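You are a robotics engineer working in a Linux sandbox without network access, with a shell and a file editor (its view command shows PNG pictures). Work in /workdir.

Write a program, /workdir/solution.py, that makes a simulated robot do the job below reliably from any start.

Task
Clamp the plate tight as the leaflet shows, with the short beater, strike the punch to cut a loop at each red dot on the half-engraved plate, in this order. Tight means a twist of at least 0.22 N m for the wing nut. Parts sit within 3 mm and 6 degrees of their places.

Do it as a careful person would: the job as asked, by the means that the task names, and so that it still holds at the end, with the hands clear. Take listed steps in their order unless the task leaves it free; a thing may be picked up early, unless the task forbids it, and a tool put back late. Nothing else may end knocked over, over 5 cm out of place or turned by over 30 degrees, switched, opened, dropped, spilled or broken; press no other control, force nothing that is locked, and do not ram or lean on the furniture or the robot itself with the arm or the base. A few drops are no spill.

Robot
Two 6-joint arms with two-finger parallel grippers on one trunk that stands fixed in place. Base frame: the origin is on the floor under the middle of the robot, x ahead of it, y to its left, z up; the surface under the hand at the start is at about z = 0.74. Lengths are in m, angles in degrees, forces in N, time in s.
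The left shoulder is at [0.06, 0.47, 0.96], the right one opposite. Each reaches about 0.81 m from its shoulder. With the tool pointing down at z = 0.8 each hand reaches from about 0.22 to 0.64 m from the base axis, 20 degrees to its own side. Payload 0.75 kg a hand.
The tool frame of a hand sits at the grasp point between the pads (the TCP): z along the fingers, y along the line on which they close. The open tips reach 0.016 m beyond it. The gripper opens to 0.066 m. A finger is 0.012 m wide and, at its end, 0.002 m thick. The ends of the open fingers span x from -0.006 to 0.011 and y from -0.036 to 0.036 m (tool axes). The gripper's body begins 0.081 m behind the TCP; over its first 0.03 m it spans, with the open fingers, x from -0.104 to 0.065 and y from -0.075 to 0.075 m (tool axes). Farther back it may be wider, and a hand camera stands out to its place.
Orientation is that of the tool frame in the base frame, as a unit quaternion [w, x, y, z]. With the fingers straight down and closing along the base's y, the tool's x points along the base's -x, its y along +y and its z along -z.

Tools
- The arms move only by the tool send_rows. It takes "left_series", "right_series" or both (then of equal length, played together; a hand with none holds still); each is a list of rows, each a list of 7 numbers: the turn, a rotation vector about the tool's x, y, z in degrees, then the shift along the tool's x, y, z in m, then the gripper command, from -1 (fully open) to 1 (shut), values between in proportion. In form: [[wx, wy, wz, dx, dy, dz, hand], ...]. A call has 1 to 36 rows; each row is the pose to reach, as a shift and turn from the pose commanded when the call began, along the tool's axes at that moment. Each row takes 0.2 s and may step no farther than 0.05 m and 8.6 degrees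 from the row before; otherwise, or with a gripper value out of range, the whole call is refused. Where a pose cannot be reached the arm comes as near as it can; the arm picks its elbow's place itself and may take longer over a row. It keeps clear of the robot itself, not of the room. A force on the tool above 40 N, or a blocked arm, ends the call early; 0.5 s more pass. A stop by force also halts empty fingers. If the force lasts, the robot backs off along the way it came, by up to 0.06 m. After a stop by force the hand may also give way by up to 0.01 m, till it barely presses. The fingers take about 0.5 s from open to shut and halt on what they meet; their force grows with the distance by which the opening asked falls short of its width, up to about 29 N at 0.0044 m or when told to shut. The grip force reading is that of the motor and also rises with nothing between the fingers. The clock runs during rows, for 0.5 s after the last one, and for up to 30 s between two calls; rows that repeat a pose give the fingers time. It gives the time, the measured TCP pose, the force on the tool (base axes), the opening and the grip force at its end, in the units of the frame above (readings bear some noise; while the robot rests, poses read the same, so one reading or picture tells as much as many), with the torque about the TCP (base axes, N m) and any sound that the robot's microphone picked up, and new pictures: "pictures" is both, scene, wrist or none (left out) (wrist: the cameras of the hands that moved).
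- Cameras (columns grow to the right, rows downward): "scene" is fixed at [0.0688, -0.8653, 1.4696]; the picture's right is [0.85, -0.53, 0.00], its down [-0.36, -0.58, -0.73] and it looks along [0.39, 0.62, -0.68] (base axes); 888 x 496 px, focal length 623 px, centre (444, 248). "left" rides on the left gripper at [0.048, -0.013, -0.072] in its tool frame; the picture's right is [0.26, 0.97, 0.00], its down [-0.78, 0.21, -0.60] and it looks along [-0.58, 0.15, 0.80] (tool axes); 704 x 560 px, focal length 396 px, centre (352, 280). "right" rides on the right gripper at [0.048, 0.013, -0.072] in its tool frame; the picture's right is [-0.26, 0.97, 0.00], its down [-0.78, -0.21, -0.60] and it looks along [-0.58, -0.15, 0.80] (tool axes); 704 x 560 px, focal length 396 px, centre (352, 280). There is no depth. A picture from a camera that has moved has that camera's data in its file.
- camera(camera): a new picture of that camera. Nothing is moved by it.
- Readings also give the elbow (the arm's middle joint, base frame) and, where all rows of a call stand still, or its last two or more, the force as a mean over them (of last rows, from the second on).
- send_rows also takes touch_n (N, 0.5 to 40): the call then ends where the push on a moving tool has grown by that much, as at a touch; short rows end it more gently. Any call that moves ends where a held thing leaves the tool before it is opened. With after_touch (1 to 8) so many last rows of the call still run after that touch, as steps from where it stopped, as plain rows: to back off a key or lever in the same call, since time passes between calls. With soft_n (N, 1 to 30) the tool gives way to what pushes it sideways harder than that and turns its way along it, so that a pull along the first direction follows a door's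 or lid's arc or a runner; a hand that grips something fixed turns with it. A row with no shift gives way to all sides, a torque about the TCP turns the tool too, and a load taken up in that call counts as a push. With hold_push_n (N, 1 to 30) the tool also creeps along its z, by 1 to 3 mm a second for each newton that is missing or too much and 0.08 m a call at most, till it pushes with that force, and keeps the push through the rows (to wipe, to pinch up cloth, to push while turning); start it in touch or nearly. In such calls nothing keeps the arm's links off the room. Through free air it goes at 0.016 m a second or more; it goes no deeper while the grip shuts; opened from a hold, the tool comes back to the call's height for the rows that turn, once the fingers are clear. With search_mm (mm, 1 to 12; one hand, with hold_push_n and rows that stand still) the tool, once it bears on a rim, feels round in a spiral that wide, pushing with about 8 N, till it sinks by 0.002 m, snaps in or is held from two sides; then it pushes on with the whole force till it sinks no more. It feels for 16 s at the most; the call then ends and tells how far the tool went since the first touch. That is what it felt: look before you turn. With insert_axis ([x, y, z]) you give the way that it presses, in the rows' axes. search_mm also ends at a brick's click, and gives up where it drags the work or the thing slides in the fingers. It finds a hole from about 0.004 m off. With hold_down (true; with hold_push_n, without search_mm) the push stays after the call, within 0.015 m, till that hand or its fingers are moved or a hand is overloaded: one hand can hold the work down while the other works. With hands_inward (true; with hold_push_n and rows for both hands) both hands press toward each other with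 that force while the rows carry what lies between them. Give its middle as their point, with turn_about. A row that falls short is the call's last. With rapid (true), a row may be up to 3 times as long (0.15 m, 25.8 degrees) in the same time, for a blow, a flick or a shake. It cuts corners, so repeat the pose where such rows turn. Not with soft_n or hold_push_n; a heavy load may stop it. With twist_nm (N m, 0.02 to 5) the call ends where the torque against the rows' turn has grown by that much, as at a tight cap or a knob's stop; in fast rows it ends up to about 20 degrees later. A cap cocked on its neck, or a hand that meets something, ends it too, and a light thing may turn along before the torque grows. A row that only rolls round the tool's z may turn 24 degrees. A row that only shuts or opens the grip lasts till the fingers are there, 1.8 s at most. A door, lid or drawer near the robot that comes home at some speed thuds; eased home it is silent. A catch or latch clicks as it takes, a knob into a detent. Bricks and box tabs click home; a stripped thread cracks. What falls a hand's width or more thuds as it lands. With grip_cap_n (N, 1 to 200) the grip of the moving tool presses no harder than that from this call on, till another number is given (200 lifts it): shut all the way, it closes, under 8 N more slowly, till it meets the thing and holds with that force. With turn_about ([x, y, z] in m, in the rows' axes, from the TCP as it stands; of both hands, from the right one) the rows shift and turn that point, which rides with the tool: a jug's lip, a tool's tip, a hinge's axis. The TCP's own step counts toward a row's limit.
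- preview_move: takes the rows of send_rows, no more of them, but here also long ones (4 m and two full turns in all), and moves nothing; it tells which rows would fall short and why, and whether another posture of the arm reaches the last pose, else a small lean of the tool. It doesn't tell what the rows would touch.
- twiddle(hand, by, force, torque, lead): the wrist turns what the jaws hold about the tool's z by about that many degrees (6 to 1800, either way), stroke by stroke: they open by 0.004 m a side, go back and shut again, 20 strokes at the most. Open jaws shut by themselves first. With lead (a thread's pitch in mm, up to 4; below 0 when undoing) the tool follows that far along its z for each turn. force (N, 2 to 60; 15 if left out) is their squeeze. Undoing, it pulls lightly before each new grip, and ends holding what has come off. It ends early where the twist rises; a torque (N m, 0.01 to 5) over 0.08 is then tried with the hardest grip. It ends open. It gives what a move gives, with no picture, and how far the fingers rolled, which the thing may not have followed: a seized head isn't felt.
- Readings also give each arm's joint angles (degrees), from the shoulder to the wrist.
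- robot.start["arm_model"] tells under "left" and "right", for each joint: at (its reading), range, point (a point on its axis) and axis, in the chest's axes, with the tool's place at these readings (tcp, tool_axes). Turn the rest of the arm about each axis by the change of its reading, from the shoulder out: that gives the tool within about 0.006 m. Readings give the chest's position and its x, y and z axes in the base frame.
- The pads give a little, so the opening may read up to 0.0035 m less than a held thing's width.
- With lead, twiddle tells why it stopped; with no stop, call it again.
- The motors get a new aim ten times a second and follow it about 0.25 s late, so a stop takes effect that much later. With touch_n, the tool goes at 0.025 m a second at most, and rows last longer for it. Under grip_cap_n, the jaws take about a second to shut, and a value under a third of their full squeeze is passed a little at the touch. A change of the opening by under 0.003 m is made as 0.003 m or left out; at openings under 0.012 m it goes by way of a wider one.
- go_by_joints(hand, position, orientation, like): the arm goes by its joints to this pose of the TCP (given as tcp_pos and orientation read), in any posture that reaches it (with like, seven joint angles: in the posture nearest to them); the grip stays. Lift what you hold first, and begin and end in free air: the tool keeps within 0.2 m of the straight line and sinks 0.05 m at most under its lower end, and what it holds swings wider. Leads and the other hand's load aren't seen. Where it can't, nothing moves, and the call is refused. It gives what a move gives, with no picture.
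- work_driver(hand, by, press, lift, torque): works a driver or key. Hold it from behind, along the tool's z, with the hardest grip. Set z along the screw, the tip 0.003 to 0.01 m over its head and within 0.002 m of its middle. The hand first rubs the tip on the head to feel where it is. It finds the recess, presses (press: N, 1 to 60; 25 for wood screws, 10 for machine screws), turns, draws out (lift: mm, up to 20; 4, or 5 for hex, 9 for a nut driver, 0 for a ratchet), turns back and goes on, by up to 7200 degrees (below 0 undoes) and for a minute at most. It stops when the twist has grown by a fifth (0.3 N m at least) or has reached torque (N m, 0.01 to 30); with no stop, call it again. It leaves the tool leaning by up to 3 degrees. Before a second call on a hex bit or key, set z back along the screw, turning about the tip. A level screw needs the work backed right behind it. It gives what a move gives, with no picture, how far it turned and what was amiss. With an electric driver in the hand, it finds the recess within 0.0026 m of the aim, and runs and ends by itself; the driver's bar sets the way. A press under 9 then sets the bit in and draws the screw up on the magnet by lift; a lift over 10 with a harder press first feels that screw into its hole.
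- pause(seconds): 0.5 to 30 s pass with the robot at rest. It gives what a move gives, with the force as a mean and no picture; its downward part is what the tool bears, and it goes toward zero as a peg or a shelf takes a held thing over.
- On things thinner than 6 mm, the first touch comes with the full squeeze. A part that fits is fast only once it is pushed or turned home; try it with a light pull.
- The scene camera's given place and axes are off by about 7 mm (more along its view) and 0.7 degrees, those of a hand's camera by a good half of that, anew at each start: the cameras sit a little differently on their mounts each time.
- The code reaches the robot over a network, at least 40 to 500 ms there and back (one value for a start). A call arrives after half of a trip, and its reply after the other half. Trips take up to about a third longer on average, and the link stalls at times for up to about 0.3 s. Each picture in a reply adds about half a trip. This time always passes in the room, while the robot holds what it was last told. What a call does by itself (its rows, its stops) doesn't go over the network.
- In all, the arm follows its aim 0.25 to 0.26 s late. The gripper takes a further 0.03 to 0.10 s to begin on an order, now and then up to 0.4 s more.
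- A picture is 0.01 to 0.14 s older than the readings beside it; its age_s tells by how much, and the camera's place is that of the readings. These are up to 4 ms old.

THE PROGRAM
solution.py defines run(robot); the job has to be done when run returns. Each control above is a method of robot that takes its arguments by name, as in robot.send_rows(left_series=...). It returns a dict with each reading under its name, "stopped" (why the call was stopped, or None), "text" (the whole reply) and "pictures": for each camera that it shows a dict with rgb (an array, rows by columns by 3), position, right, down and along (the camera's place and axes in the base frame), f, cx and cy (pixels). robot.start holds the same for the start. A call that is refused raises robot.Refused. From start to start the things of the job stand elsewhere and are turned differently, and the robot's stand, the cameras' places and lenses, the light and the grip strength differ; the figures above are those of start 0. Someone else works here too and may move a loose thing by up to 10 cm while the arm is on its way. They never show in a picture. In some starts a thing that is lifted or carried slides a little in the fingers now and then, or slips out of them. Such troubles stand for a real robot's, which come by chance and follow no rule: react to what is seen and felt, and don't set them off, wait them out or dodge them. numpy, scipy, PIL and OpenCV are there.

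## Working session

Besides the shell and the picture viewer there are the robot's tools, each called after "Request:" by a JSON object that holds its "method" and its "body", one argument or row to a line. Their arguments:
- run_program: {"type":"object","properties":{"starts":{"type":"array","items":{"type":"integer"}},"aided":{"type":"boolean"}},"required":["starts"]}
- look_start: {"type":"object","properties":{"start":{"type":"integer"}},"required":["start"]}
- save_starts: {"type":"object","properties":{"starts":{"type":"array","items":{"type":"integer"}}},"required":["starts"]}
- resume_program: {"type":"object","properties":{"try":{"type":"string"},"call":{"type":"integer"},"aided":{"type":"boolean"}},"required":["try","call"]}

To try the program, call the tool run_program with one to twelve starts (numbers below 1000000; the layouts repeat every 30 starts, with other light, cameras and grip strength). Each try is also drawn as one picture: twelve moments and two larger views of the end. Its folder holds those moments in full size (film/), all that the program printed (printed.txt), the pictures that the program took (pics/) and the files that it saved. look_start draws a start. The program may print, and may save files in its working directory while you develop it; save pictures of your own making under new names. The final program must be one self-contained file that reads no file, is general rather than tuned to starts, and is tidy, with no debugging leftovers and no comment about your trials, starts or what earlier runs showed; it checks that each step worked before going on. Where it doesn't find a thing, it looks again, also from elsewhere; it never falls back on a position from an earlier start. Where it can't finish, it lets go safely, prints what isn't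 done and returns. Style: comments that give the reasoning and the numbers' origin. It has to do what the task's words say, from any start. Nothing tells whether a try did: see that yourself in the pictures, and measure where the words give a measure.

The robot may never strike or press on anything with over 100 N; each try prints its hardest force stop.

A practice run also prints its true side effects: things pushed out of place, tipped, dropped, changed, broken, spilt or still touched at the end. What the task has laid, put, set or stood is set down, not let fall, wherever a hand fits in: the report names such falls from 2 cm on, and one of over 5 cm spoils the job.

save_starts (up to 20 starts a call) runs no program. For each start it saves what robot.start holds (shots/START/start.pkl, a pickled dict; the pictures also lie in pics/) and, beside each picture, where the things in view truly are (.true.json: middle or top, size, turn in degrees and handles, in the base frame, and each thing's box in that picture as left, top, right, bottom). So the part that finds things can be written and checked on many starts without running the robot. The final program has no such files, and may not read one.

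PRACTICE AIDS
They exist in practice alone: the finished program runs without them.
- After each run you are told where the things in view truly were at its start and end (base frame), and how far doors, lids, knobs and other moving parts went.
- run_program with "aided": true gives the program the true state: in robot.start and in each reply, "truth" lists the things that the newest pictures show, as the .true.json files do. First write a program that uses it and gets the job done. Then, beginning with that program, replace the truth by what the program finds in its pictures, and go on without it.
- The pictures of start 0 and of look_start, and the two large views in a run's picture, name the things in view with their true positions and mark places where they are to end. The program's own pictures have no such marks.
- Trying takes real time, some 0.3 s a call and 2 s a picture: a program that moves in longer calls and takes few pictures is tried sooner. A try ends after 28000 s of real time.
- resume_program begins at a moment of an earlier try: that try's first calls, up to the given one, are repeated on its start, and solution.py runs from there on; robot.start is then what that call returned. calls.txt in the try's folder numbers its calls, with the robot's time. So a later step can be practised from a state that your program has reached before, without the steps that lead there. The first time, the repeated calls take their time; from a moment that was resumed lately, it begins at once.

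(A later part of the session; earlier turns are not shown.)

```bash
cd /workdir; cat src/60_plan.py src/65_places.py src/70_shop.py
```

```text
# ----------------------------------------------------------------------------------------------
# Planning. The far side of the block is at the very end of both arms' reach, so the way a part
# is taken decides whether it can be put there; where no grip suits both ends it is set down and
# taken anew.
# ----------------------------------------------------------------------------------------------

def disc(radius):
    return cv2.getStructuringElement(cv2.MORPH_ELLIPSE, (2 * radius + 1, 2 * radius + 1))


class Terrain:
    """The height of all that stands on the table, by the millimetre.

    What is above it can also be reached from straight above, so one test covers the way in too.
    """
    CORNER, SIZE = np.array([0.1, -0.85]), np.array([900, 1700])

    def __init__(self, things, aim=2):
        """`aim`: mm by which the hand may be off when it is lined up with care; else that is 7."""
        height = np.full(self.SIZE, TABLE, np.float32)
        for shape, T in [(TRUNK, np.eye(4))] + things:
            for solid in shape.solids:
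                cells = (apply(T, solid.corners)[:, :2] - self.CORNER) / MM
                low, high = (np.clip(c, 0, self.SIZE).astype(int) for c in (cells.min(0), cells.max(0) + 2))
                x, y = np.mgrid[low[0]:high[0], low[1]:high[1]] * MM + self.CORNER[:, None, None]
                top = solid.roof(T, x, y)
                if shape.hollow:
                    inside = np.hypot(x - T[0, 3], y - T[1, 3]) < shape.hollow[0] * MM
                    top[inside] = T[2, 3] + shape.hollow[1] * MM
                patch = height[low[0]:high[0], low[1]:high[1]]
                np.maximum(patch, top, out=patch)
        self.tight, self.wide = cv2.dilate(height, disc(aim)), cv2.dilate(height, disc(7))

    def gap(self, heights, T, points):
        """For each pose, how far the lowest of these points is above the ground under it."""
        gaps = []
        for first in range(0, len(T), 500):
            P = apply(T[first:first + 500].astype(np.float32), points.astype(np.float32))
            i, j = (np.clip((P[..., k] - self.CORNER[k]) / MM + 0.5, 0, self.SIZE[k] - 1).astype(int)
                    for k in (0, 1))
            gaps.append((P[..., 2] - heights[i, j]).min(-1))
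        return np.concatenate(gaps) if gaps else np.zeros(0)


FINGER_SKIN = cover(FINGER, 5 * MM)
BODY_SKIN = np.concatenate([cover(solid, 14 * MM) for solid in HAND_BODY])


def finger_points(*openings):
    return np.concatenate([apply(T, FINGER_SKIN) for opening in openings for T in both_fingers(opening)])


def pose_costs(side, T, terrain, openings, lift=0.04):
    """How awkward each tool pose is: about 0 with room all round, infinite if it cannot be had."""
    flat = T.reshape(-1, 4, 4)
    costs = np.full(len(flat), np.inf)
    # At full stretch a degree of shoulder or elbow is worth under a millimetre, which `posture` makes up for.
    spare = np.array([0, -1.3, 4, 0, 0, 0])
    room = joint_room(ik(side, flat) + spare)
    k = np.flatnonzero(room > 1.5)
    room = np.minimum(room[k], joint_room(ik(side, shift(lift * EZ) @ flat[k]) + spare) + 1)
    k, room = k[room > 1.5], room[room > 1.5]
    fingers = finger_points(*openings)
    corners = np.concatenate([solid.corners for solid in HAND_BODY])
    for heights, points, least in ((terrain.tight, corners, 2), (terrain.tight, fingers, 0.4),
                                   (terrain.wide, BODY_SKIN, 2)):
        gap = terrain.gap(heights, flat[k], points)
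        k, room, gap = (a[gap > least * MM] for a in (k, room, gap))
    costs[k] = (2 * np.exp(-room / 7) + np.exp(-gap / (6 * MM))
                + 0.8 * (terrain.gap(terrain.wide, flat[k], fingers) < 0))
    return costs.reshape(T.shape[:-2])


def pinch(point, yaw, pitch, depth):
    """Tool pose that has `point` (mm) between the pads, `depth` mm beyond the TCP."""
    return shift(np.array(point) * MM) @ pointing(yaw, pitch) @ shift(-PAD_X, 0, -depth * MM)


def settling(shape, lean=0, rest=np.eye(4)):
    """A part that is put down leaning about x rocks on its lowest edge into a rest: both poses."""
    put, settled = resting(shape, turn(0, lean) @ rest), resting(shape, rest)
    edge = shape.corners[apply(put, shape.corners)[:, 2] < 0.1 * MM].mean(0)
    return put, shift(apply(put - settled, edge[None])[0] * [1, 1, 0]) @ settled


class Kind:
    """How a sort of part is handled.

    `grips`: (tool pose in the part's frame, cost); `width`: what the fingers span in them;
    `alike`: turns that leave it looking the same; `rests`: the ways to put it on the table;
    `play`: mm and degrees by which it may sit off the grip, along and about the tool's axes.
    """

    def __init__(self, name, shape, mass, width, grips, alike, rests=None, play=((3, 1, 3), (2, 6, 2))):
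        self.name, self.shape, self.mass, self.width = name, shape, mass, width * MM
        self.grips, self.grip_costs = (np.array(column) for column in zip(*grips))
        self.alike, self.rests = np.reshape(alike, (-1, 4, 4)), rests or [settling(shape)]
        self.play = play
        self.wide = min(self.width + 14 * MM, MAX_OPENING)      # opening on the way to it
        self.loose = self.width + 5 * MM                        # opening that lets it go
        self.exact = True

    def rough(self, pose):
        """Grips for a part that no hand can take squarely: the open fingers straddle it askew,
        and turn it as they shut. That is good enough to bring it nearer."""
        foot = shift(*apply(pose, self.shape.middle[None])[0, :2], apply(pose, self.shape.corners)[:, 2].min())
        lying = inv(foot) @ pose
        closing = (lying @ self.alike[:, None] @ self.grips[::3])[..., :3, 1].reshape(-1, 3)
        grips = []
        for yaw in range(0, 360, 6):
            askew = np.degrees(np.arccos(min(abs(closing[:, :2] @ polar(1, yaw + 90)).max(), 1)))
            grips += [(inv(lying) @ pinch((*polar(along, yaw), z), yaw, p, 15),
                       steep(p) + (askew / 45) ** 2 + (along / 12) ** 2 + (z - 5) / 3)
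                      for p in PITCHES[4:] for along in (0, -5, -10) for z in (5, 6.5)]
        rough = Kind(self.name, self.shape, self.mass, 8, grips, np.eye(4), [(lying, lying)])
        rough.wide, rough.loose, rough.exact = MAX_OPENING, MAX_OPENING, False
        return rough


ROUND = turn(2, np.arange(0, 360, 7.5))
HALF_TURN = turn(2, [0, 180])
PITCHES = (-40, -30, -20, -10, 0, 10, 20, 30, 38, 44, 48, 52, 56, 60)


def steep(pitch):
    """A steep hand is the stiffest. Tipped backward, its camera looks straight down and misses the foot."""
    return (pitch / 55) ** 2 + max(-pitch, 0) / 25


KINDS = {kind.name: kind for kind in (
    Kind("anvil", ANVIL, 0.28, 50, [(pinch((0, 0, z), 0, p, 10), steep(p) + (z - 13) / 4)
                                    for p in PITCHES for z in (13, 14.5, 16)], ROUND),
    Kind("ring", RING, 0.1, 17.5, [(pinch((0, 63.2, 12.5), yaw, p, 11), 3 * steep(p))
                                   for p in PITCHES[1:8] for yaw in (0, 180)], ROUND),
    Kind("plate", PLATE, 0.35, 4, [(turn(2, a) @ shift(0, 82 * MM, 20 * MM) @ turn(0, -lean) @ pinch((0, 0, 0), yaw, p, 8),
                                    3 * steep(p) + abs(lean - 12) / 15)
                                   for a in range(0, 360, 6) for p in (-20, 0, 20) for yaw in (0, 180)
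                                   for lean in (4, 12)], np.eye(4),
         play=((0.7, 0.7, 0.05), (0.1, 0.1, 1))),   # only a short arc of its rim is seen in the hand
    Kind("post", POST, 0.08, 18, [(pinch((0, 0, z), 0, p, d), steep(p) + (z - 27) / 20 + (d - 6) / 12)
                                  for p in PITCHES for z, d in ((27, 6), (33, 9), (36, 12))], ROUND),
    Kind("strap", STRAP, 0.05, 18, [(pinch((x, 0, z), 0, p, 11), steep(p) + (x / 25) ** 2 + (z - 7) / 5)
                                    for p in PITCHES for x in (-26, -18, -9, 0, 9, 18) for z in (7, 8.5)], HALF_TURN),
    Kind("nut", NUT, 0.03, 41, [(pinch((0, 0, 18), 90, p, d), (d - 7) / 8)
                                for p in range(-115, 116, 5) for d in (7, 13, 15)], HALF_TURN,
         [settling(NUT, a) for a in (0, 20, -20, 28, -28)] + 2 * [settling(NUT, 0, turn(0, 110))]),
)}


class Station:
    """A place where a part is taken or put: for each arm and grip, the best way to hold it there."""

    def __init__(self, kind, poses, terrain, openings, slack=None):
        """`poses`: the part's poses that will do; `slack`: what each costs beyond the rest."""
        self.poses = (np.reshape(poses, (-1, 1, 4, 4)) @ kind.alike).reshape(-1, 4, 4)
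        tools = self.poses[None] @ kind.grips[:, None]
        costs = np.array([pose_costs(side, tools, terrain, openings) for side in SIDES])
        costs += 0.5 * (angle_between(tools[..., :3, 2], -EZ) / 55) ** 2
        if slack is not None:
            costs += np.repeat(slack, len(kind.alike))
        self.choice, self.costs = costs.argmin(-1), costs.min(-1)
        self.least = (self.costs + kind.grip_costs).min()
        self.settle = None                      # on the table: how the part moves once it is let go


class Move:
    """One arm takes a part at one pose and puts it at another, in one grip."""

    def __init__(self, kind, first, second):
        costs = first.costs + second.costs + kind.grip_costs
        best = np.unravel_index(np.argmin(costs), costs.shape)
        self.cost, self.side, self.grip = costs[best], SIDES[best[0]], kind.grips[best[1]]
        self.start, self.end = first.poses[first.choice[best]], second.poses[second.choice[best]]
        self.kind, self.settle = kind, second.settle


def parking_stations(kind, terrain, block, rng):
    """Random free patches of the table, each as a place to put a part and a place to take it from."""
    room = int(kind.shape.radius / MM) + 16     # a finger still fits beside its neighbours
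    patch = disc(room) > 0
    for _ in range(20000):
        spot = rng.uniform((worktop(block)[0, 0] + room * MM, -0.48), (0.6, 0.45))
        if rng.random() < 0.4:
            spot[1] = rng.normal(0, 0.12)       # both arms reach the middle
        i, j = ((spot - terrain.CORNER) / MM).astype(int)
        heights = terrain.tight[i - room:i + room + 1, j - room:j + room + 1]
        if heights.shape == patch.shape and heights[patch].max() < TABLE + MM:
            site = shift(*spot, TABLE) @ turn(2, rng.uniform(0, 360))
            put, settled = site @ np.array(kind.rests[rng.integers(len(kind.rests))])
            station = Station(kind, put, terrain, (kind.width, kind.loose))
            station.settle, station.settled = settled @ inv(put), settled
            if np.isfinite(station.least):
                yield station


REGRASP = 2.5                                   # cost of setting a part down on the way


def plan_move(kind, start, goal, terrain, block, rng):
    """The first move of the cheapest chain that brings a part from one station to another."""
    best = Move(kind, start, goal)
    cost, stops = best.cost, []
    for put in parking_stations(kind, terrain, block, rng):
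        if cost < start.least + goal.least + REGRASP + 0.03 * len(stops) or len(stops) >= 250:
            break
        put.again = Station(kind, put.settled, terrain, (kind.width, kind.wide))
        put.reach, put.rest = Move(kind, start, put), Move(kind, put.again, goal).cost + REGRASP
        chains = [(put, put.rest)]
        for other in stops:
            chains += [(a, (a.again.costs + b.costs + kind.grip_costs).min() + REGRASP + b.rest)
                       for a, b in ((put, other), (other, put))]
        for first, rest in chains:
            if first.reach.cost + rest < cost:
                best, cost = first.reach, first.reach.cost + rest
        stops.append(put)
    best.total, best.searched = cost, len(stops)
    return best if np.isfinite(cost) else None


def plan_fetch(kind, pose, terrain, with_part, block, rng):
    """A move in a rough grip that brings a part to a patch where the right or left hand has it easy."""
    kind = kind.rough(pose)
    start = Station(kind, pose, with_part, (kind.wide,))
    if not np.isfinite(start.least):
        return None
    # Only the best few grips are tried at the patches.
    keep = np.argsort((start.costs + kind.grip_costs).min(0))[:12]
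    kind.grips, kind.grip_costs = kind.grips[keep], kind.grip_costs[keep]
    start = Station(kind, pose, with_part, (kind.wide,))
    moves = []
    for put in itertools.islice(parking_stations(kind, terrain, block, rng), 80):
        move = Move(kind, start, put)
        reach = np.linalg.norm((pos(move.end) - SHOULDER[move.side])[:2])
        move.cost += (3 * np.linalg.norm(pos(move.end) - pos(pose)) + 20 * max(reach - 0.5, 0)
                      + abs(heading((move.end @ inv(pose))[:3, 0])) / 200)
        moves.append(move)
    best = min(moves, key=lambda move: move.cost, default=None)
    return best if best and np.isfinite(best.cost) else None


# ----------------------------------------------------------------------------------------------
# The clamp as the leaflet shows it, in the block's frame and in the leaflet's order. Of three
# like parts the far one comes first, while the hand can still lean over the near places.
# ----------------------------------------------------------------------------------------------

class Place:
    """Where a part belongs. `entry`: how many mm over that it meets the rim or stud that guides it;
    nothing guides the plate."""

    def __init__(self, name, station, radius, height, entry):
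        self.name, self.entry = name, entry * MM
        self.pose = turn(2, station) @ shift(radius * MM, 0, height * MM)
        self.thing = None

    def choices(self):
        """The poses in which the part may be brought, and what each costs."""
        if self.name == "nut":
            return self.pose @ turn(2, np.arange(0, 180, 7.5)), None
        if self.name == "post":
            # The far one is reached only with the stud between the fingers and the hand close over
            # the plate's rim. Half way in it is guided enough to be let go.
            rises, spins = np.repeat([0, 2.5, 5], 3), np.tile([0, 2.5, 5], 3)
            return self.pose @ shift(0, 0, rises * MM) @ turn(2, spins), rises / 8
        return self.pose, None

    def met_by(self, pose):
        """Whether a part at this pose is in place, by two thirds of the 3 mm and 6 degrees allowed."""
        off = inv(self.pose) @ pose
        period = {"plate": 360, "strap": 180}.get(self.name)
        slanted = min(angle_between(off[:3, 2], [EZ, -EZ]))
        dbg("met", self.name, pos(off) * 1e3, slanted, heading(off[:3, 0]))
        if self.name == "nut":                  # it hangs loosely on its stud as yet
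            return np.linalg.norm(pos(off)) < 4 * MM and slanted < 10
        # Heights are seen less well from above; a part that rests on a rim is at least 4.7 mm too high.
        return (np.linalg.norm(pos(off)[:2]) < 2.2 * MM and pos(off)[2] < 3 * MM and slanted < 4
                and not (period and abs(wrap(heading(off[:3, 0]), period)) > 4))


STRAP_TOP, NUT_LOOSE = 52, 59.3                 # mm; a nut slides down its stud that far by itself


def leaflet_places():
    return ([Place("anvil", 0, 0, 0, 5.3), Place("ring", 0, 0, 0, 4.7), Place("plate", 0, 0, 12, 0)]
            + [Place("post", a, SOCKET_CIRCLE, 0, SOCKET_HEIGHT) for a in STATIONS]
            + [Place("strap", a, STUD_CIRCLE, 40, STUD_HEIGHT - 40) for a in STATIONS]
            + [Place("nut", a, STUD_CIRCLE, NUT_LOOSE + 1, STUD_HEIGHT - NUT_LOOSE - 1) for a in STATIONS])


# ----------------------------------------------------------------------------------------------
# The workplace: what stands where, and safe ways between postures
# ----------------------------------------------------------------------------------------------

PARKED = np.array([0, -25, 115, 0, 80, 0.0])    # folded back, high over the arm's own side
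# Swing of the hand from the way it reaches, pitch, lean and distance of the views of the block.
CALIBRATION_VIEWS = [(-20, -5, 0, 0.4), (-58, 5, 10, 0.29), (68, -10, -20, 0.25), (-12, 15, -10, 0.21),
                     (-95, -15, 15, 0.23)]
# Middles of the views of the table (y towards the arm's own side); they overlap by half.
SWEEP = [(0.66, 0.14), (0.68, 0.33), (0.62, 0.52), (0.42, 0.54), (0.42, 0.38), (0.4, 0.2)]


class Thing:
    def __init__(self, name, shape, pose):
        self.name, self.shape, self.pose = name, shape, pose
        self.placed = False

    @property
    def middle(self):
        return apply(self.pose, self.shape.middle[None])[0]


class Shop:
    def __init__(self, robot):
        self.arms = {side: Arm(robot, side) for side in SIDES}
        self.calibration = Calibration(self.arms)
        self.things = []
        self.in_the_way = []                    # the parts of an arm that waits over the block
        self.rng = np.random.default_rng(0)

    @property
    def block(self):
        return self.calibration.block

    def standing(self, *without):
        block = [] if self.block is None else [(BLOCK, self.block)]
        return block + [(t.shape, t.pose) for t in self.things if t not in without]

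    def terrain(self, *without):
        return Terrain(self.standing(*without) + self.in_the_way)

    def solids(self, near, *without, block=True):
        """What may hide something near a point from a hand camera."""
        return [(solid, T) for shape, T in self.standing(*without)[not block:] for solid in shape.solids
                if np.linalg.norm(apply(T, shape.middle[None])[0] - near) < shape.radius + 0.25]

    def park(self, arm):
        if abs(arm.q - PARKED).max() > 5:
            self.travel(arm, PARKED)

    def travel(self, arm, goal, terrain=None, load=np.zeros((0, 3)), margin=0.02):
        """Goes up, across and down to a posture, no higher than is needed to clear everything.

        `load`: points of what the hand holds, in the tool frame.
        """
        for other in self.arms.values():
            if other is not arm and not other.busy and abs(goal - PARKED).max() > 5:
                self.park(other)
        terrain = terrain or self.terrain()
        skin = np.r_[BODY_SKIN, finger_points(arm.opening)[::5], load]
        start, end = arm.tool, fk(arm.side, goal)
        best, best_gap = None, -np.inf
        for height in TABLE + np.array([0, 0.08, 0.11, 0.14, 0.17, 0.21, 0.26, 0.32]):
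            up, down = (shift(max(height - T[2, 3], 0) * EZ) @ T for T in (start, end))
            first = arm.line(start, up, 0.04) if height > start[2, 3] else [arm.q]
            last = [goal]
            for k in range(int(np.ceil((down[2, 3] - end[2, 3]) / 0.04))):
                last.insert(0, posture(arm.side, shift(min(0.04 * k + 0.04, height - end[2, 3]) * EZ) @ end, last[0]))
            across = fk(arm.side, np.linspace(first[-1], last[0], 40))
            gap = terrain.gap(terrain.wide, across, skin).min()
            if gap > best_gap:
                best, best_gap = first + last, gap
            if gap > margin:
                break
        if best_gap < 0:
            raise Failed("there is no clear way for the arm")
        arm.follow(best, 0.03 if len(load) else 0.044)

    # -- looking about --

    def peek(self, arm, target, distance, swing=0.0, pitch=-15, lean=0.0):
        """A view of a point from some distance, with the hand swung round by so many degrees."""
        outward = unit((target - SHOULDER[arm.side]) * [1, 1, 0])
        T = viewpoint(arm, target, distance, heading(outward) + swing, pitch, lean)
        terrain = self.terrain()
        skin = np.r_[BODY_SKIN, finger_points(MAX_OPENING)[::5]]
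        # What is too far for a view from above is looked at more and more from the side.
        for tip in range(0, 70, 3):
            tipped = about(target, twist(np.r_[0, 0, 0, np.radians(tip) * np.cross(outward, EZ)])) @ T
            if joint_room(ik(arm.side, tipped)) > 3 and terrain.gap(terrain.wide, tipped[None], skin)[0] > 0.03:
                self.travel(arm, ik(arm.side, tipped), terrain)
                return [arm.look()]
        return []

    def calibrate(self, arm):
        """Looks at the block from postures that differ in every joint, till five views agree."""
        views, sighted, side = [], 0, np.sign(-SHOULDER[arm.side][1])
        for k, (swing, pitch, lean, distance) in enumerate(2 * CALIBRATION_VIEWS):
            known = self.block is not None
            target = pos(self.block) if known else np.array([0.47, 0, BLOCK_TOP])
            for view in self.peek(arm, target, distance + 0.01 * k, side * (swing + 4 * k), pitch, side * lean):
                views.append(view)
                fit = spot_block(view, target if known else None)
                if fit:
                    self.calibration.add(view, fit)
                    sighted += 1
            if sighted >= 5 or (sighted == 4 and k >= 4):
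                break
        if sighted < 3:
            raise Failed(f"the {arm.side} camera does not find the block")
        mount = spot_fingers(views)
        if mount:
            self.calibration.mounts[arm.side] = mount
            self.calibration.solve()
        return views

    def sweep(self, arm, swing=0.0):
        """Views that cover an arm's half of the table; shut fingers hide less of them."""
        arm.open_to(0)
        side = np.sign(SHOULDER[arm.side][1])
        return [view for x, y in SWEEP for view in self.peek(arm, np.array([x, side * y, TABLE]), 0.34, swing)]

    def nearest_arm(self, point):
        return self.arms["left" if point[1] > 0 else "right"]

    def find(self, name, count, views, near=None):
        """Poses of things not yet known. Doubtful ones get a closer look, missing ones a wider search."""
        for attempt in range(6):
            close = near is not None and attempt < 3
            area = worktop(self.block)
            if close:
                area = np.clip([near[:2] - 0.16, near[:2] + 0.16], *area)
            fits = search(views, name, self.standing(), count, area)
            doubtful = [fit for fit in fits if fit.match < (0.48 if attempt else 0.6)]
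            dbg("find", name, attempt, [round(f.match, 2) for f in fits])
            if len(fits) == count and not doubtful:
                return [fit.pose for fit in fits]
            swing = (70, -70, 0)[attempt % 3]
            for fit in doubtful:
                views += self.peek(self.nearest_arm(pos(fit.pose)), pos(fit.pose), 0.2, swing, 0)
            if close:
                views += self.peek(self.nearest_arm(near), near, 0.33, swing)
            elif len(fits) < count or attempt % 2:
                for arm in self.arms.values():
                    views += self.sweep(arm, swing)
        raise Failed(f"a {name} was not found")

    def survey(self):
        """Calibrates both arms and finds everything on the table."""
        for arm in self.arms.values():
            arm.sync(PARKED)
        views = []
        for arm in reversed(self.arms.values()):
            own = self.calibrate(arm)
            own += self.sweep(arm)
            arm.table_colour = table_colour(own, self.block)
            views += own
        for view in views:
            view.locate()
        leaflet = spot_leaflet(views, self.block)
        if leaflet is not None:
            self.things.append(Thing("leaflet", LEAFLET, leaflet))
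        for name, look in LOOKS.items():
            self.things += [Thing(name, look.shape, T) for T in self.find(name, look.count, views)]
            if name == "stand":
                self.things.append(Thing("punch", PUNCH, self.things[-1].pose @ shift(0, 0, PUNCH_IN_STAND)))

    def find_again(self, thing):
        """Looks for a thing that was moved or has slipped away, first round where it was."""
        near, arm = thing.middle, self.nearest_arm(thing.middle)
        self.things.remove(thing)
        arm.open_to(0)
        thing.pose = self.find(thing.name, 1, self.peek(arm, near, 0.33), near)[0]
        self.things.append(thing)
```

```bash
cd /workdir; cat src/75_handle.py src/78_build.py
```

```text
# ----------------------------------------------------------------------------------------------
# Taking and putting. The hand's camera sees both the part and its place, so what is corrected
# is the gap between the two, in which the arm's own errors cancel.
# ----------------------------------------------------------------------------------------------

def imagined(arm, tool, opening):
    """The view that a hand's camera would have from a tool pose; only its geometry is of use."""
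    view = copy.copy(arm.view)
    view.tool, view.camera, view.opening = tool, tool @ arm.mount, opening
    return view


def lookout(shop, arm, thing, tool, terrain):
    """A posture a little back from and over a tool pose, with a good view of a thing."""
    best, best_score = None, -np.inf
    opening, load = (arm.opening, arm.hold.load) if arm.hold else (MAX_OPENING, np.zeros((0, 3)))
    skin = np.r_[BODY_SKIN, finger_points(opening), load]
    others, top = shop.solids(thing.middle, thing), apply(thing.pose, thing.shape.corners)[:, 2].max()
    # A hand that lies nearly level with its camera underneath has to bow to see the table.
    for bow in (0, 25, 45):
        for back, up in itertools.product((0, 0.025, 0.05, 0.08), (0.02, 0.04, 0.07, 0.1, 0.13)):
            q = posture(arm.side, shift(up * EZ) @ tool @ shift(0, 0, -back) @ turn(1, bow), ik(arm.side, tool))
            T = fk(arm.side, q)
            # The hand stays above the thing's top, in case it has been moved under it.
            if terrain.gap(terrain.wide, T[None], skin)[0] > 4 * MM and apply(T, skin)[:, 2].min() > top + 3 * MM:
                view = imagined(arm, T, opening)
                points = apply(thing.pose, outline(view, thing.shape, thing.pose, 12)[0])
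                score = (view.inside(view.project(points), 15) & ~view.hidden(points, others)).mean() - 2 * (back + up)
                if score > best_score:
                    best, best_score = q, score
        if best_score > 0.4:
            break
    if best is None:
        raise Failed(f"there is no room to look at the {thing.name}")
    return best


def refit(shop, views, thing, stray=6, reaches=(22, 14, 8, 5, 3, 3)):
    """Fits a thing that stands on a level top to new views of it."""
    spin = 0.01 if thing.name in ("anvil", "ring", "post", "stand", "punch") else stray
    lean = 3 if thing.name == "punch" else 0.5  # it has that much play in its stand
    return fit_shape(views, thing.shape, thing.pose, freedom([stray, stray, 1.5], [lean, lean, spin]),
                     reaches, shop.solids(thing.middle, thing))


class Hold:
    """A thing in a hand. `grip` is the tool's pose in the thing's frame."""

    def __init__(self, shop, arm, thing, kind, grip):
        self.shop, self.arm, self.thing, self.kind, self.grip = shop, arm, thing, kind, grip
        self.skin = np.concatenate([cover(solid, 8 * MM) for solid in thing.shape.solids])

    @property
    def pose(self):
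        return self.arm.tool @ inv(self.grip)

    @property
    def load(self):
        """Points of the thing in the tool's frame."""
        return apply(inv(self.grip), self.skin)

    def check(self):
        if self.arm.opening < self.kind.width * 0.6 - 2 * MM:
            raise Lost(f"the {self.thing.name} is not in the hand")

    def measure(self, view):
        """Sees how the thing sits in the fingers: it can slide along the pads and pivot between them."""
        self.check()
        guess = view.tool @ inv(self.grip)
        # The fit turns the thing about its own origin, so the pivot between the pads is moved there.
        A = np.eye(6)
        A[:3, 3:] = np.cross(np.eye(3), pos(view.tool) - pos(guess)).T * -1
        prior = freedom(*self.kind.play, view.tool)
        fit = fit_shape([view], self.thing.shape, guess, A.T @ prior @ A, (24, 16, 10, 6, 4, 3, 3))
        if fit.match > 0.45:
            self.grip = inv(fit.pose) @ view.tool
        return fit

    def carry(self, pose):
        """Takes the thing to a pose in free air."""
        goal = posture(self.arm.side, pose @ self.grip, self.arm.q, pos(inv(self.grip)))
        self.shop.travel(self.arm, goal, self.shop.terrain(self.thing), self.load)
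        self.check()

    def line_up(self, pose, height, tolerance=0.6 * MM):
        return self.arm.line_up(pose @ self.grip, height, pos(inv(self.grip)), tolerance)

    def above(self, pose):
        """How far the thing is over a pose, where the fingers hold it."""
        return self.arm.tool[2, 3] - (pose @ self.grip)[2, 3]

    def release(self, rise=0.04):
        arm = self.arm
        self.thing.pose = self.pose
        arm.load = 0.0
        arm.relax()
        arm.set_grip(self.kind.loose)
        arm.hold = None
        arm.rise(rise)


def take(shop, thing, move, lift=0.03):
    """Takes a thing as planned, after a last look at it. If that upsets the plan, it gives None."""
    arm, kind, terrain = shop.arms[move.side], move.kind, shop.terrain()
    tool = move.start @ move.grip
    arm.open_to(MAX_OPENING)
    shop.travel(arm, lookout(shop, arm, thing, tool, terrain), terrain)
    view = arm.look()
    fit = refit(shop, [view], thing)
    dbg("take", thing, view, fit)
    if fit.match < 0.45:
        raise Lost(f"the {thing.name} is not where it was")
    change = fit.pose @ inv(thing.pose)
    thing.pose = change @ move.start
    if np.linalg.norm(pos(change @ tool) - pos(tool)) > 7 * MM or abs(heading(change[:3, 0])) > 8:
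        return None
    tool = change @ tool
    above = shift(0.03 * EZ) @ tool
    arm.open_to(kind.wide)
    hover = arm.dipped(posture(arm.side, tool, arm.q), -7 * MM)
    arm.follow(arm.line(arm.tool, above) + arm.line(above, fk(arm.side, hover)), 0.012)
    arm.follow([arm.line_up(tool, 7 * MM, tolerance=1.2 * MM)], 0.004)
    dbg("at", untwist(arm.tool @ inv(tool))[3:] * 57, (pos(arm.tool) - pos(tool)) * 1e3)
    arm.set_grip(0)
    arm.hold = Hold(shop, arm, thing, kind, inv(thing.pose) @ arm.tool)
    dbg("width", arm.opening)
    arm.hold.check()
    arm.load = kind.mass
    arm.rise(lift, 0.01)
    arm.hold.check()
    return arm.hold


def set_down(hold, move):
    """Puts a thing on the table."""
    arm, thing = hold.arm, hold.thing
    hold.carry(shift(0.02 * EZ) @ move.end)
    if hold.kind.exact:
        view = arm.look()
        fit = hold.measure(view)
        dbg("held", hold.thing, view, fit)
    arm.drive(arm.q, [arm.dipped(hold.line_up(move.end, 8 * MM, 3 * MM), 2.5 * MM)], 0.003)
    dbg("down", hold.above(move.end) * 1e3)
    hold.release()
    thing.pose = shift((pos(thing.pose) - pos(move.end)) * [1, 1, 0]) @ move.settle @ move.end
    if not hold.kind.exact:
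        hold.shop.find_again(thing)


def align(hold, goal, entry):
    """Brings a thing just over its place (block frame) by sight. Gives that place as this arm sees it,
    and the posture in which the thing enters it."""
    shop, arm, thing = hold.shop, hold.arm, hold.thing
    site, spread = shop.block, inv(freedom([2.5] * 3, [0.5] * 3))
    hold.carry(shift((entry + 0.03) * EZ) @ site @ goal)
    for k in range(4):
        view = arm.look()
        held = hold.measure(view)
        others = shop.solids(hold.pose[:3, 3], thing, block=False) + [(s, hold.pose) for s in thing.shape.solids]
        fit = fit_shape([view], BLOCK_CLOSE, site, inv(spread), (12, 8, 5, 3, 3), others)
        if fit.match > 0.45:
            site, spread = fit.pose, inv(fit.information)
        spread = spread + inv(freedom([0.4] * 3, [0.1] * 3))
        before = arm.q
        landing = hold.line_up(shift(max(entry - MM, 0) * EZ) @ site @ goal, (7 if entry else 11) * MM)
        dbg("align", thing, view, held, fit, pos(inv(shop.block) @ site) * 1e3, pos(inv(hold.grip)) * 1e3)
        if k and abs(arm.q - before).max() < 0.6:
            break
    return site @ goal, landing


def press_to(hold, seat, depth):
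    """Pushes a thing down till it is no more than `depth` over its seat, feeling round if it catches."""
    for radius in (1.5, 2.5, 3.5, 4.5):
        dbg("press", hold.above(seat) * 1e3, depth * 1e3, hold.arm.force, (pos(hold.pose) - pos(seat))[:2] * 1e3)
        if hold.above(seat) < depth:
            return True
        hold.arm.stir(radius * MM)
    return hold.above(seat) < depth


def insert(hold, goal, entry):
    """Puts a thing into its place; `entry` is the height over that at which it could catch on a rim."""
    arm = hold.arm
    for attempt in range(4):
        seat, landing = align(hold, goal, entry)
        # 5 mm of overtravel press with 5 to 15 N, depending on the arm's reach.
        arm.drive(arm.q, [arm.dipped(landing, np.clip(entry, 2.5 * MM, 5 * MM))], 0.003)
        entered = not entry or press_to(hold, seat, max(entry - 2.8 * MM, 2.2 * MM))
        while entry and entered and hold.above(seat) > 1.2 * MM:
            before = hold.above(seat)
            down = min(before + 3 * MM, 8 * MM)
            arm.drive(arm.q, arm.line(arm.tool, shift(0, 0, -down) @ arm.tool, 0.004), 0.003)
            entered = press_to(hold, seat, max(before - 2 * MM, 2.8 * MM))
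            if before < 3.5 * MM:
                break
        if entered:
            dbg("seat", hold.above(seat) * 1e3, arm.force)
            return hold.release()
        arm.rise(entry + 0.01 - hold.above(seat), 0.006)
    raise Failed(f"the {hold.thing.name} does not go into its place")


def inspect(shop, arm, thing, play):
    """Sees how a thing sits on the block, by fitting both to the same views; gives its pose there.

    `play`: mm by which its place lets it stray sideways.
    """
    arm.open_to(MAX_OPENING)
    pose, seen = thing.pose, 0
    prior = freedom([play, play, 3], [3, 3, 5 if LOOKS[thing.name].period else 0.01])
    for swing in (None, 0, 60, -60):
        for view in [arm.look()] if swing is None else shop.peek(arm, thing.middle, 0.2, swing, 10):
            site = fit_shape([view], BLOCK_CLOSE, shop.block, freedom([2] * 3, [0.4] * 3), (10, 7, 5, 3, 3),
                             shop.solids(thing.middle, block=False))
            error = site.pose @ inv(shop.block) if site.match > 0.4 else np.eye(4)
            fit = fit_shape([view], thing.shape, error @ pose, prior, (14, 9, 6, 4, 3, 3), shop.solids(thing.middle, thing))
            spread = np.sqrt(np.diag(inv(fit.information)))
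            dbg("inspect", thing, view, fit, site, spread * ([1e3] * 3 + [57] * 3))
            if fit.match > 0.45:
                pose, prior, seen = inv(error) @ fit.pose, fit.information, seen + 1
                if spread[:3].max() < 1.1 * MM and spread[5] < np.radians(2):
                    thing.pose = pose
                    return inv(shop.block) @ pose
    if seen < 2:
        raise Lost(f"the {thing.name} is not seen in its place")
    thing.pose = pose
    return inv(shop.block) @ pose


# ----------------------------------------------------------------------------------------------
# Putting the clamp together
# ----------------------------------------------------------------------------------------------

def recover(shop, trouble):
    """After a stop or a slip: gets the hands free and clear."""
    note("trouble:", trouble)
    dbg("TROUBLE", trouble)
    for arm in shop.arms.values():
        if arm.hold:
            arm.hold.thing.pose = arm.hold.pose
            arm.hold, arm.load = None, 0.0
            arm.rise(0.03)


def start_station(shop, thing, terrain):
    kind = KINDS[thing.name]
    return Station(kind, thing.pose, terrain, (kind.width, kind.wide))


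def fetch(shop, thing):
    """Brings a part that is too far or too cramped for a square grip to an easier spot."""
    move = plan_fetch(KINDS[thing.name], thing.pose, shop.terrain(thing), shop.terrain(), shop.block, shop.rng)
    if move is None:
        return False
    dbg("fetch", thing, move.side, move.cost, pos(move.start), pos(move.end))
    hold = take(shop, thing, move)
    if hold:
        set_down(hold, move)
    return True


def fetch_early(shop, places):
    """Fetches the parts that the finished clamp would shut off, while the block is still bare."""
    clamp = [(KINDS[place.name].shape, shop.block @ place.pose) for place in places]
    for thing in [t for t in shop.things if t.name in ("post", "strap", "nut")]:
        for attempt in range(3):
            if start_station(shop, thing, Terrain(shop.standing(thing) + clamp)).least < 3:
                break
            try:
                if not fetch(shop, thing):
                    break
            except (Lost, Stopped) as trouble:
                recover(shop, trouble)
                shop.find_again(thing)


def goal_station(shop, place, thing):
    kind, (poses, slack) = KINDS[place.name], place.choices()
    for aim in (1, 0):                          # parts are put by sight, and may brush a stud if need be
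        goal = Station(kind, shop.block @ poses, Terrain(shop.standing(thing), aim), (kind.width, kind.loose), slack)
        if np.isfinite(goal.least):
            return goal
    raise Failed(f"no hand reaches the place of a {place.name}")


def fit_part(shop, place):
    """Brings a part into its place and sees that it sits there."""
    kind = KINDS[place.name]
    spare = [t for t in shop.things if t.name == place.name and not t.placed]
    goal = goal_station(shop, place, spare[0])
    starts = [start_station(shop, t, shop.terrain(t)) for t in spare]
    thing = spare[np.argmin([min(Move(kind, start, goal).cost, start.least + 10) for start in starts])]
    for attempt in range(14):
        try:
            terrain = shop.terrain(thing)
            start = start_station(shop, thing, terrain)
            move = np.isfinite(start.least) and plan_move(kind, start, goal_station(shop, place, thing), terrain, shop.block, shop.rng)
            if not move:
                if not fetch(shop, thing):
                    raise Failed(f"no hand can take a {thing.name}")
                continue
            dbg("plan", thing, move.side, move.settle is None, move.cost, move.total, move.searched,
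                int(angle_between((move.start @ move.grip)[:3, 2], -EZ)), int(angle_between((move.end @ move.grip)[:3, 2], -EZ)))
            hold = take(shop, thing, move)
            if hold and move.settle is not None:
                set_down(hold, move)
            elif hold:
                end = inv(shop.block) @ move.end
                insert(hold, end, place.entry + place.pose[2, 3] - end[2, 3])
                thing.pose = shift(0, 0, place.pose[2, 3] - end[2, 3]) @ move.end
                if place.met_by(inspect(shop, hold.arm, thing, 0.8 if place.entry else 3)):
                    place.thing, thing.placed = thing, True
                    return
        except (Lost, Stopped) as trouble:
            recover(shop, trouble)
            shop.find_again(thing)
    raise Failed(f"a {place.name} does not stay in its place")
```

```bash
cd /workdir; cat src/80_screw.py src/85_strike.py
```

```text
# ----------------------------------------------------------------------------------------------
# Turning the wing nuts. No hand can stand upright over the far stud, so none is turned in a
# grip: the half-open fingers are set down between the wings and rolled like a fork, which drives
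# the nut even from a slant, as a universal joint does.
# ----------------------------------------------------------------------------------------------

FORK_OPENING, FORK_HEIGHT = 27 * MM, 13.5 * MM  # clear of the hub, and well within the wings' span
RUN_DOWN = 2130                                 # degrees from where a nut hangs to where it meets the strap
STIFFNESS = 0.014                               # N m for each degree beyond that, at the most
# Readings of the twist. Up to 0.2 N m of it is friction in the wrist and between fork and wings,
# and a slanted fork passes on 0.8 of the rest or more; so TIGHT leaves the nut 0.32 N m at least.
SNUG, TIGHT = 0.3, 0.6
# Of a stroke's 224 degrees the first 44 take up the slack, so it ends as it began, half a turn on.
STROKE = 112
ROLL = np.array([0, 0, 0, 0, 0, 1.0])


class Fork:
    """Works one nut. `turned` counts the degrees that it may have gone at the most."""

    def __init__(self, shop, nut):
        self.shop, self.nut, self.turned = shop, nut, 0.0
        self.stud = pos(nut.pose)[:2]
        terrain, ways = shop.terrain(), []
        for side, slant in itertools.product(SIDES, range(0, 46, 2)):
            self.axes = pointing(heading(pos(nut.pose) - SHOULDER[side]), slant)
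            room = joint_room(ik(side, shift(0, 0, [0, 0.04]) @ self.pose(0))).min()
            if room > 2 and terrain.gap(terrain.wide, self.pose(np.arange(-125, 126, 10)), BODY_SKIN).min() > 0:
                ways.append((slant / 25 + np.exp(-room / 8), side, slant, self.axes))
        if not ways:
            raise Failed("no hand reaches a nut to turn it")
        _, side, slant, self.axes = min(ways)
        self.arm = shop.arms[side]
        # So high that the lower finger tip passes 7 mm over the wings.
        self.lift = NUT.corners[:, 2].max() - FORK_HEIGHT + FORK_OPENING / 2 * np.sin(np.radians(slant)) + 7 * MM
        dbg("fork", side, slant)

    @property
    def foot(self):
        return self.shop.block[2, 3] + np.interp(self.turned, [0, RUN_DOWN], [NUT_LOOSE, STRAP_TOP]) * MM

    def pose(self, roll):
        return shift(*self.stud, self.foot + FORK_HEIGHT) @ self.axes @ turn(2, roll) @ shift(0, 0, -TIP)

    def miss(self):
        return pos((self.arm.tool - self.pose(0)) @ shift(TIP * EZ))

    def roll_to(self, roll, **options):
        goal = self.arm.aim + ROLL * (roll - self.arm.aim[5])
        for _ in range(4):
            # The robot takes a nut that both fingers press on for a held thing, and stops as they part.
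            with contextlib.suppress(Lost):
                return self.arm.ease([goal], 0.055, hold=0, **options)

    def sight(self):
        """Sees where the nut is for this arm and how its wings stand; gives its height over the strap."""
        shop, arm, nut = self.shop, self.arm, self.nut
        terrain, others = shop.terrain(), shop.solids(nut.middle, nut)
        guess = shift(*pos(nut.pose)[:2], self.foot) @ turn(2, heading(nut.pose[:3, 0]))
        arm.open_to(MAX_OPENING)
        for roll in (0, -60, 60):
            shop.travel(arm, lookout(shop, arm, nut, self.pose(roll), terrain), terrain)
            view = arm.look()
            fit = max((fit_shape([view], NUT, guess @ turn(2, a), freedom([2.5] * 3, [1, 1, 15]),
                                 (22, 14, 8, 5, 3, 3), others) for a in range(0, 180, 30)), key=lambda fit: fit.match)
            dbg("see", nut, view, fit, pos(inv(shop.block) @ fit.pose) * 1e3, heading(fit.pose[:3, 0]))
            if fit.match > 0.5:
                self.stud = pos(fit.pose)[:2]
                nut.pose = shift(pos(guess)) @ turn(2, heading(fit.pose[:3, 0]))
                return fit.pose[2, 3] - shop.block[2, 3] - STRAP_TOP * MM
        raise Failed("a nut is not seen on its stud")

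    def enter(self):
        """Comes down midway between the wings."""
        arm, rolls = self.arm, np.arange(-125, 55, 3.0)
        self.sight()
        roll = rolls[np.argmin(abs(self.pose(rolls)[:, :3, 1] @ self.nut.pose[:3, 0]))]
        arm.open_to(FORK_OPENING)
        self.shop.travel(arm, arm.dipped(ik(arm.side, self.pose(roll)), -self.lift), margin=0)
        arm.drive(arm.q, [arm.line_up(self.pose(roll), self.lift, TIP * EZ, MM)], 0.008)
        self.down, self.level = arm.aim * (1 - ROLL), self.foot

    def swing_back(self):
        """Lifts out, rolls back and comes down again, as much lower as the nut has gone."""
        arm = self.arm
        if -arm.twist > SNUG / 2:
            self.roll_to(STROKE - 15)
        down = arm.dipped(self.down, self.level - self.foot)
        ups = [arm.dipped(down, -k * self.lift) for k in (0, 0.3, 0.65, 1, 1)]
        arm.ease([q + ROLL * (STROKE - 15) for q in ups] + [q - ROLL * STROKE for q in ups[::-1]], 0.055)

    def stroke(self, twist):
        """Rolls to the stroke's end, or till the reading has reached `twist`; tells whether it has."""
        arm, start = self.arm, self.arm.aim[5]
        if self.turned + STROKE - start < RUN_DOWN:
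            self.roll_to(STROKE, twist_nm=TIGHT)
        log = []
        while arm.aim[5] < STROKE - 1 and -arm.twist < twist:
            self.roll_to(min(arm.aim[5] + max((twist - abs(arm.twist)) / STIFFNESS, 4), STROKE))
            log.append(-arm.twist)
        self.turned += max(arm.q[5] - start - (2 * STROKE - 180), 0)
        dbg("stroke", int(self.turned), int(start), int(arm.q[5]), self.miss() * 1e3, np.array(log))
        return -arm.twist >= twist

    def leave(self):
        self.roll_to(self.arm.q[5] - 20)
        with contextlib.suppress(Lost):
            self.arm.rise(self.lift + 0.01)

    def tighten(self, twist):
        """Turns the nut till it lies on the strap and takes this twist."""
        inside = False
        for _ in range(30):
            try:
                if not inside:
                    self.enter()
                # Fingers that stay high have come down on a wing.
                inside = self.miss()[2] < 8 * MM
                if not inside:
                    dbg("high", self.miss() * 1e3)
                    self.arm.rise(self.lift)
                elif not self.stroke(twist):
                    self.swing_back()
                else:
                    self.leave()
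                    inside = False
                    # Seen from close by, a nut looks up to 2.5 mm higher than it is.
                    if self.turned > RUN_DOWN - 200 and self.sight() < 4 * MM:
                        return
            except (Stopped, Lost) as trouble:
                note("trouble:", trouble)
                dbg("TROUBLE", trouble)
                self.leave()
                inside = False
        raise Failed("a nut does not get tight")


def tighten_clamp(shop, nuts):
    """All nuts are run down before any is tightened, so that the plate is not tipped."""
    forks = [Fork(shop, nut) for nut in nuts]
    for fork in forks[:-1]:
        fork.tighten(SNUG)
    for fork in forks[::-1]:
        fork.tighten(TIGHT)


# ----------------------------------------------------------------------------------------------
# Striking the punch. One hand holds it from the side, well under its head. The other holds the
# beater at its balance and strikes with the thick end; between blows it stands aside, and its
# camera tells where the tip is and what has become of the dot.
# ----------------------------------------------------------------------------------------------

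KINDS["punch"] = Kind("punch", PUNCH, 0.1, 11.6,
                      [(pinch((0, 0, z), 0, p, 6), abs(p - 74) / 15 + (z - 60) / 15)
                       for p in (68, 74, 80) for z in (60, 66, 72)], ROUND, play=((2, 0.5, 2), (1, 4, 1)))
KINDS["punch"].wide = 45 * MM                   # its head and its lean in the stand must pass too
KINDS["beater"] = Kind("beater", BEATER, 0.3, 48,
                       [(pinch((x, 0, 20), yaw, p, 4), steep(p) + abs(x - 35) / 20)
                        for p in PITCHES[:-3] for x in (25, 35, 45) for yaw in (0, 180)], np.eye(4))
PUNCH_LENGTH = PUNCH.corners[:, 2].max()
FACE = shift(-95 * MM, 0, 0)                    # the beater's pose when the middle of its thick end is on a point
SWING = 0.1                                     # height from which it strikes


def plan_strikes(shop, punch, beater, dots):
    """The moves that take punch and beater. Each ends at the turn in which the tool is held over the dots."""
    holder = shop.nearest_arm(punch.middle).side
    striker = SIDES[holder == SIDES[0]]
    starts = {thing: start_station(shop, thing, shop.terrain(thing)) for thing in (punch, beater)}
    skin = np.concatenate([cover(solid, 8 * MM) for solid in BEATER.solids])

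    def moves(thing, side, costs):
        """From the costs at the dots, by grip and turn: the moves, the cheapest first."""
        kind, start, k = KINDS[thing.name], starts[thing], SIDES.index(side)
        costs = costs + (start.costs[k] + kind.grip_costs)[:, None]
        for grip, spin in zip(*np.unravel_index(np.argsort(costs, None), costs.shape)):
            yield SimpleNamespace(kind=kind, side=side, grip=kind.grips[grip], cost=costs[grip, spin],
                                  start=start.poses[start.choice[k, grip]], end=ROUND[spin])

    def striking(holding, dot):
        """What each grip and turn of the beater costs with the other hand holding the punch on a dot."""
        q = ik(holder, shift(dot) @ holding.end @ holding.grip)
        terrain = Terrain(shop.standing(punch, beater) + arm_shapes(holder, q, holding.kind.width))
        kind, heads = KINDS["beater"], shift(dot + PUNCH_LENGTH * EZ) @ ROUND @ FACE
        costs = pose_costs(striker, heads @ kind.grips[:, None], terrain, (kind.width,), SWING)
        # The beater itself has to pass that hand too, the more widely the better.
        for aside, cost in ((0, np.inf), (5, 1), (10, 0.4)):
            swayed = (shift(circle(aside * MM, 0, n=6))[:, None] @ heads).reshape(-1, 4, 4)
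            costs += np.where(terrain.gap(terrain.wide, swayed, skin).reshape(6, -1).min(0) < 2 * MM, cost, 0)
        return costs

    kind = KINDS["punch"]
    tools = shift(dots)[:, None, None] @ ROUND @ kind.grips[:, None]
    costs = pose_costs(holder, tools, shop.terrain(punch, beater), (kind.width,), 0.07).max(0)
    best, best_cost = None, np.inf
    for first in itertools.islice(moves(punch, holder, costs), 12):
        if first.cost < best_cost - 0.5:
            second = next(moves(beater, striker, np.max([striking(first, dot) for dot in dots], 0)))
            if first.cost + second.cost < best_cost:
                best, best_cost = (first, second), first.cost + second.cost
    if best is None:
        raise Failed("the hands do not reach the dots with punch and beater")
    return best


def redness(view, spot):
    """How much redder than its surroundings the plate is at a spot."""
    F = [features(sample(view.image, view.project(spot + circle(r, 0, n=16) * MM)))[:, 1] for r in (1.5, 8)]
    return np.median(F[0]) - np.median(F[1])


class Chasing:
    """Both hands at work on the clamped plate."""

    def __init__(self, shop, plate):
        self.shop, self.plate = shop, plate
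        self.bias = np.zeros(3)                 # where the holding arm must aim, less where the dot is

    def aside(self, dot):
        """A posture of the striking arm from which its camera sees the tip on a dot, past the beater."""
        shop, hold = self.shop, self.beater
        arm, terrain = hold.arm, shop.terrain(hold.thing)
        ready = shift(dot + (PUNCH_LENGTH + SWING / 2) * EZ) @ self.striking.end @ FACE
        skin = np.r_[BODY_SKIN, hold.load]
        others = shop.solids(dot, hold.thing, self.plate, self.punch.thing)
        others += [(solid, T) for shape, T in shop.in_the_way for solid in shape.solids]
        marks = dot + np.r_[circle(12, 0, n=8), circle(8, 25, n=8), circle(8, 45, n=8)] * MM
        rim = apply(self.plate.pose, circle(85, 26, n=24) * MM)
        best, best_score = None, -np.inf
        for x, y, z in itertools.product(np.arange(-0.2, 0.11, 0.025), np.arange(-0.15, 0.16, 0.025), (0, -0.05)):
            pose = ready @ shift(x, y, z)
            view = imagined(arm, pose @ hold.grip, arm.opening)
            slant = angle_between(pos(view.camera) - dot, EZ)
            if slant < 25 or not view.inside(view.project(marks), 30).all():
                continue
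            q = ik(arm.side, view.tool)
            if joint_room(q) < 3 or terrain.gap(terrain.wide, view.tool[None], skin)[0] < 0.015:
                continue
            hiding = others + [(solid, pose) for solid in BEATER.solids]
            score = (3 - 3 * view.hidden(marks, hiding, 4 * MM).mean() - 3 * np.linalg.norm(pos(view.camera) - dot)
                     + (view.inside(view.project(rim), 10) & ~view.hidden(rim, hiding)).mean())
            if score > best_score:
                best, best_score = q, score
        if best is None:
            raise Failed("there is no view of the punch's tip")
        dbg("aside", best_score, best)
        return best

    def watch(self):
        """A picture from aside, with the plate's pose in it and what may hide things there."""
        shop, hold = self.shop, self.beater
        if abs(hold.arm.q - self.post).max() > 3:
            shop.travel(hold.arm, self.post, shop.terrain(hold.thing), hold.load)
        view = hold.arm.look()
        held = hold.measure(view)
        others = [(solid, T) for shape, T in shop.in_the_way + [(BEATER, hold.pose)] for solid in shape.solids]
        others += shop.solids(self.plate.middle, hold.thing, self.plate, self.punch.thing)
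        fit = fit_shape([view], PLATE, self.plate.pose, freedom([2, 2, 1], [0.4] * 3), (10, 7, 5, 3, 3), others)
        dbg("watch", view, (BEATER, held), (PLATE, fit), (pos(fit.pose) - pos(self.plate.pose)) * 1e3,
            untwist(self.striking.grip @ inv(hold.grip)) * ([1e3] * 3 + [57.3] * 3))
        return view, fit.pose if fit.match > 0.4 else self.plate.pose, others

    def mind_punch(self):
        arm = self.punch.arm
        self.punch.thing.pose = self.punch.pose
        self.shop.in_the_way = arm_shapes(arm.side, arm.q, arm.opening)

    def stand_punch(self, dot):
        """Stands the punch on a dot (plate frame)."""
        hold, arm = self.punch, self.punch.arm
        spot = apply(self.plate.pose, dot[None])[0]
        for attempt in range(6):
            view = arm.look()
            dbg("punch", view, (PUNCH, hold.measure(view)), untwist(self.holding.grip @ inv(hold.grip)) * ([1e3] * 3 + [57.3] * 3))
            goal = shift(spot + self.bias) @ self.holding.end
            arm.drive(arm.q, [arm.dipped(hold.line_up(goal, 8 * MM), 4 * MM)], 0.003)
            self.mind_punch()
            view, plate, others = self.watch()
            seen = apply(plate, dot[None])[0]
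            guess = shift(seen - spot - self.bias) @ hold.pose
            guess[2, 3] = seen[2]
            fit = fit_shape([view], PUNCH, guess, freedom([4, 4, 0.5], [1.5, 1.5, 0.01]), (14, 9, 6, 4, 3, 3), others)
            miss = (pos(fit.pose) - seen) * [1, 1, 0]
            dbg("tip", view, (PUNCH, fit), miss * 1e3, angle_between(fit.pose[:3, 2], EZ), (pos(hold.pose) - pos(goal)) * 1e3, arm.force, self.bias * 1e3)
            if fit.match > 0.45:
                self.bias = pos(hold.pose) - spot - miss
                if np.linalg.norm(miss) < 1.2 * MM:
                    return
            arm.rise(8 * MM, 0.006)
        raise Failed("the punch does not come to stand on its dot")

    def blow(self, beyond, dwell):
        hold, arm = self.beater, self.beater.arm
        head = shift(pos(self.punch.pose @ shift(PUNCH_LENGTH * EZ)) - self.bias) @ self.striking.end @ FACE
        hold.carry(shift(SWING * EZ) @ head)
        top = arm.q
        bottom = posture(arm.side, shift(-beyond * EZ) @ head @ hold.grip, top)
        arm.drive(top, [bottom] * dwell + [top], 0.15, rapid=True)
```

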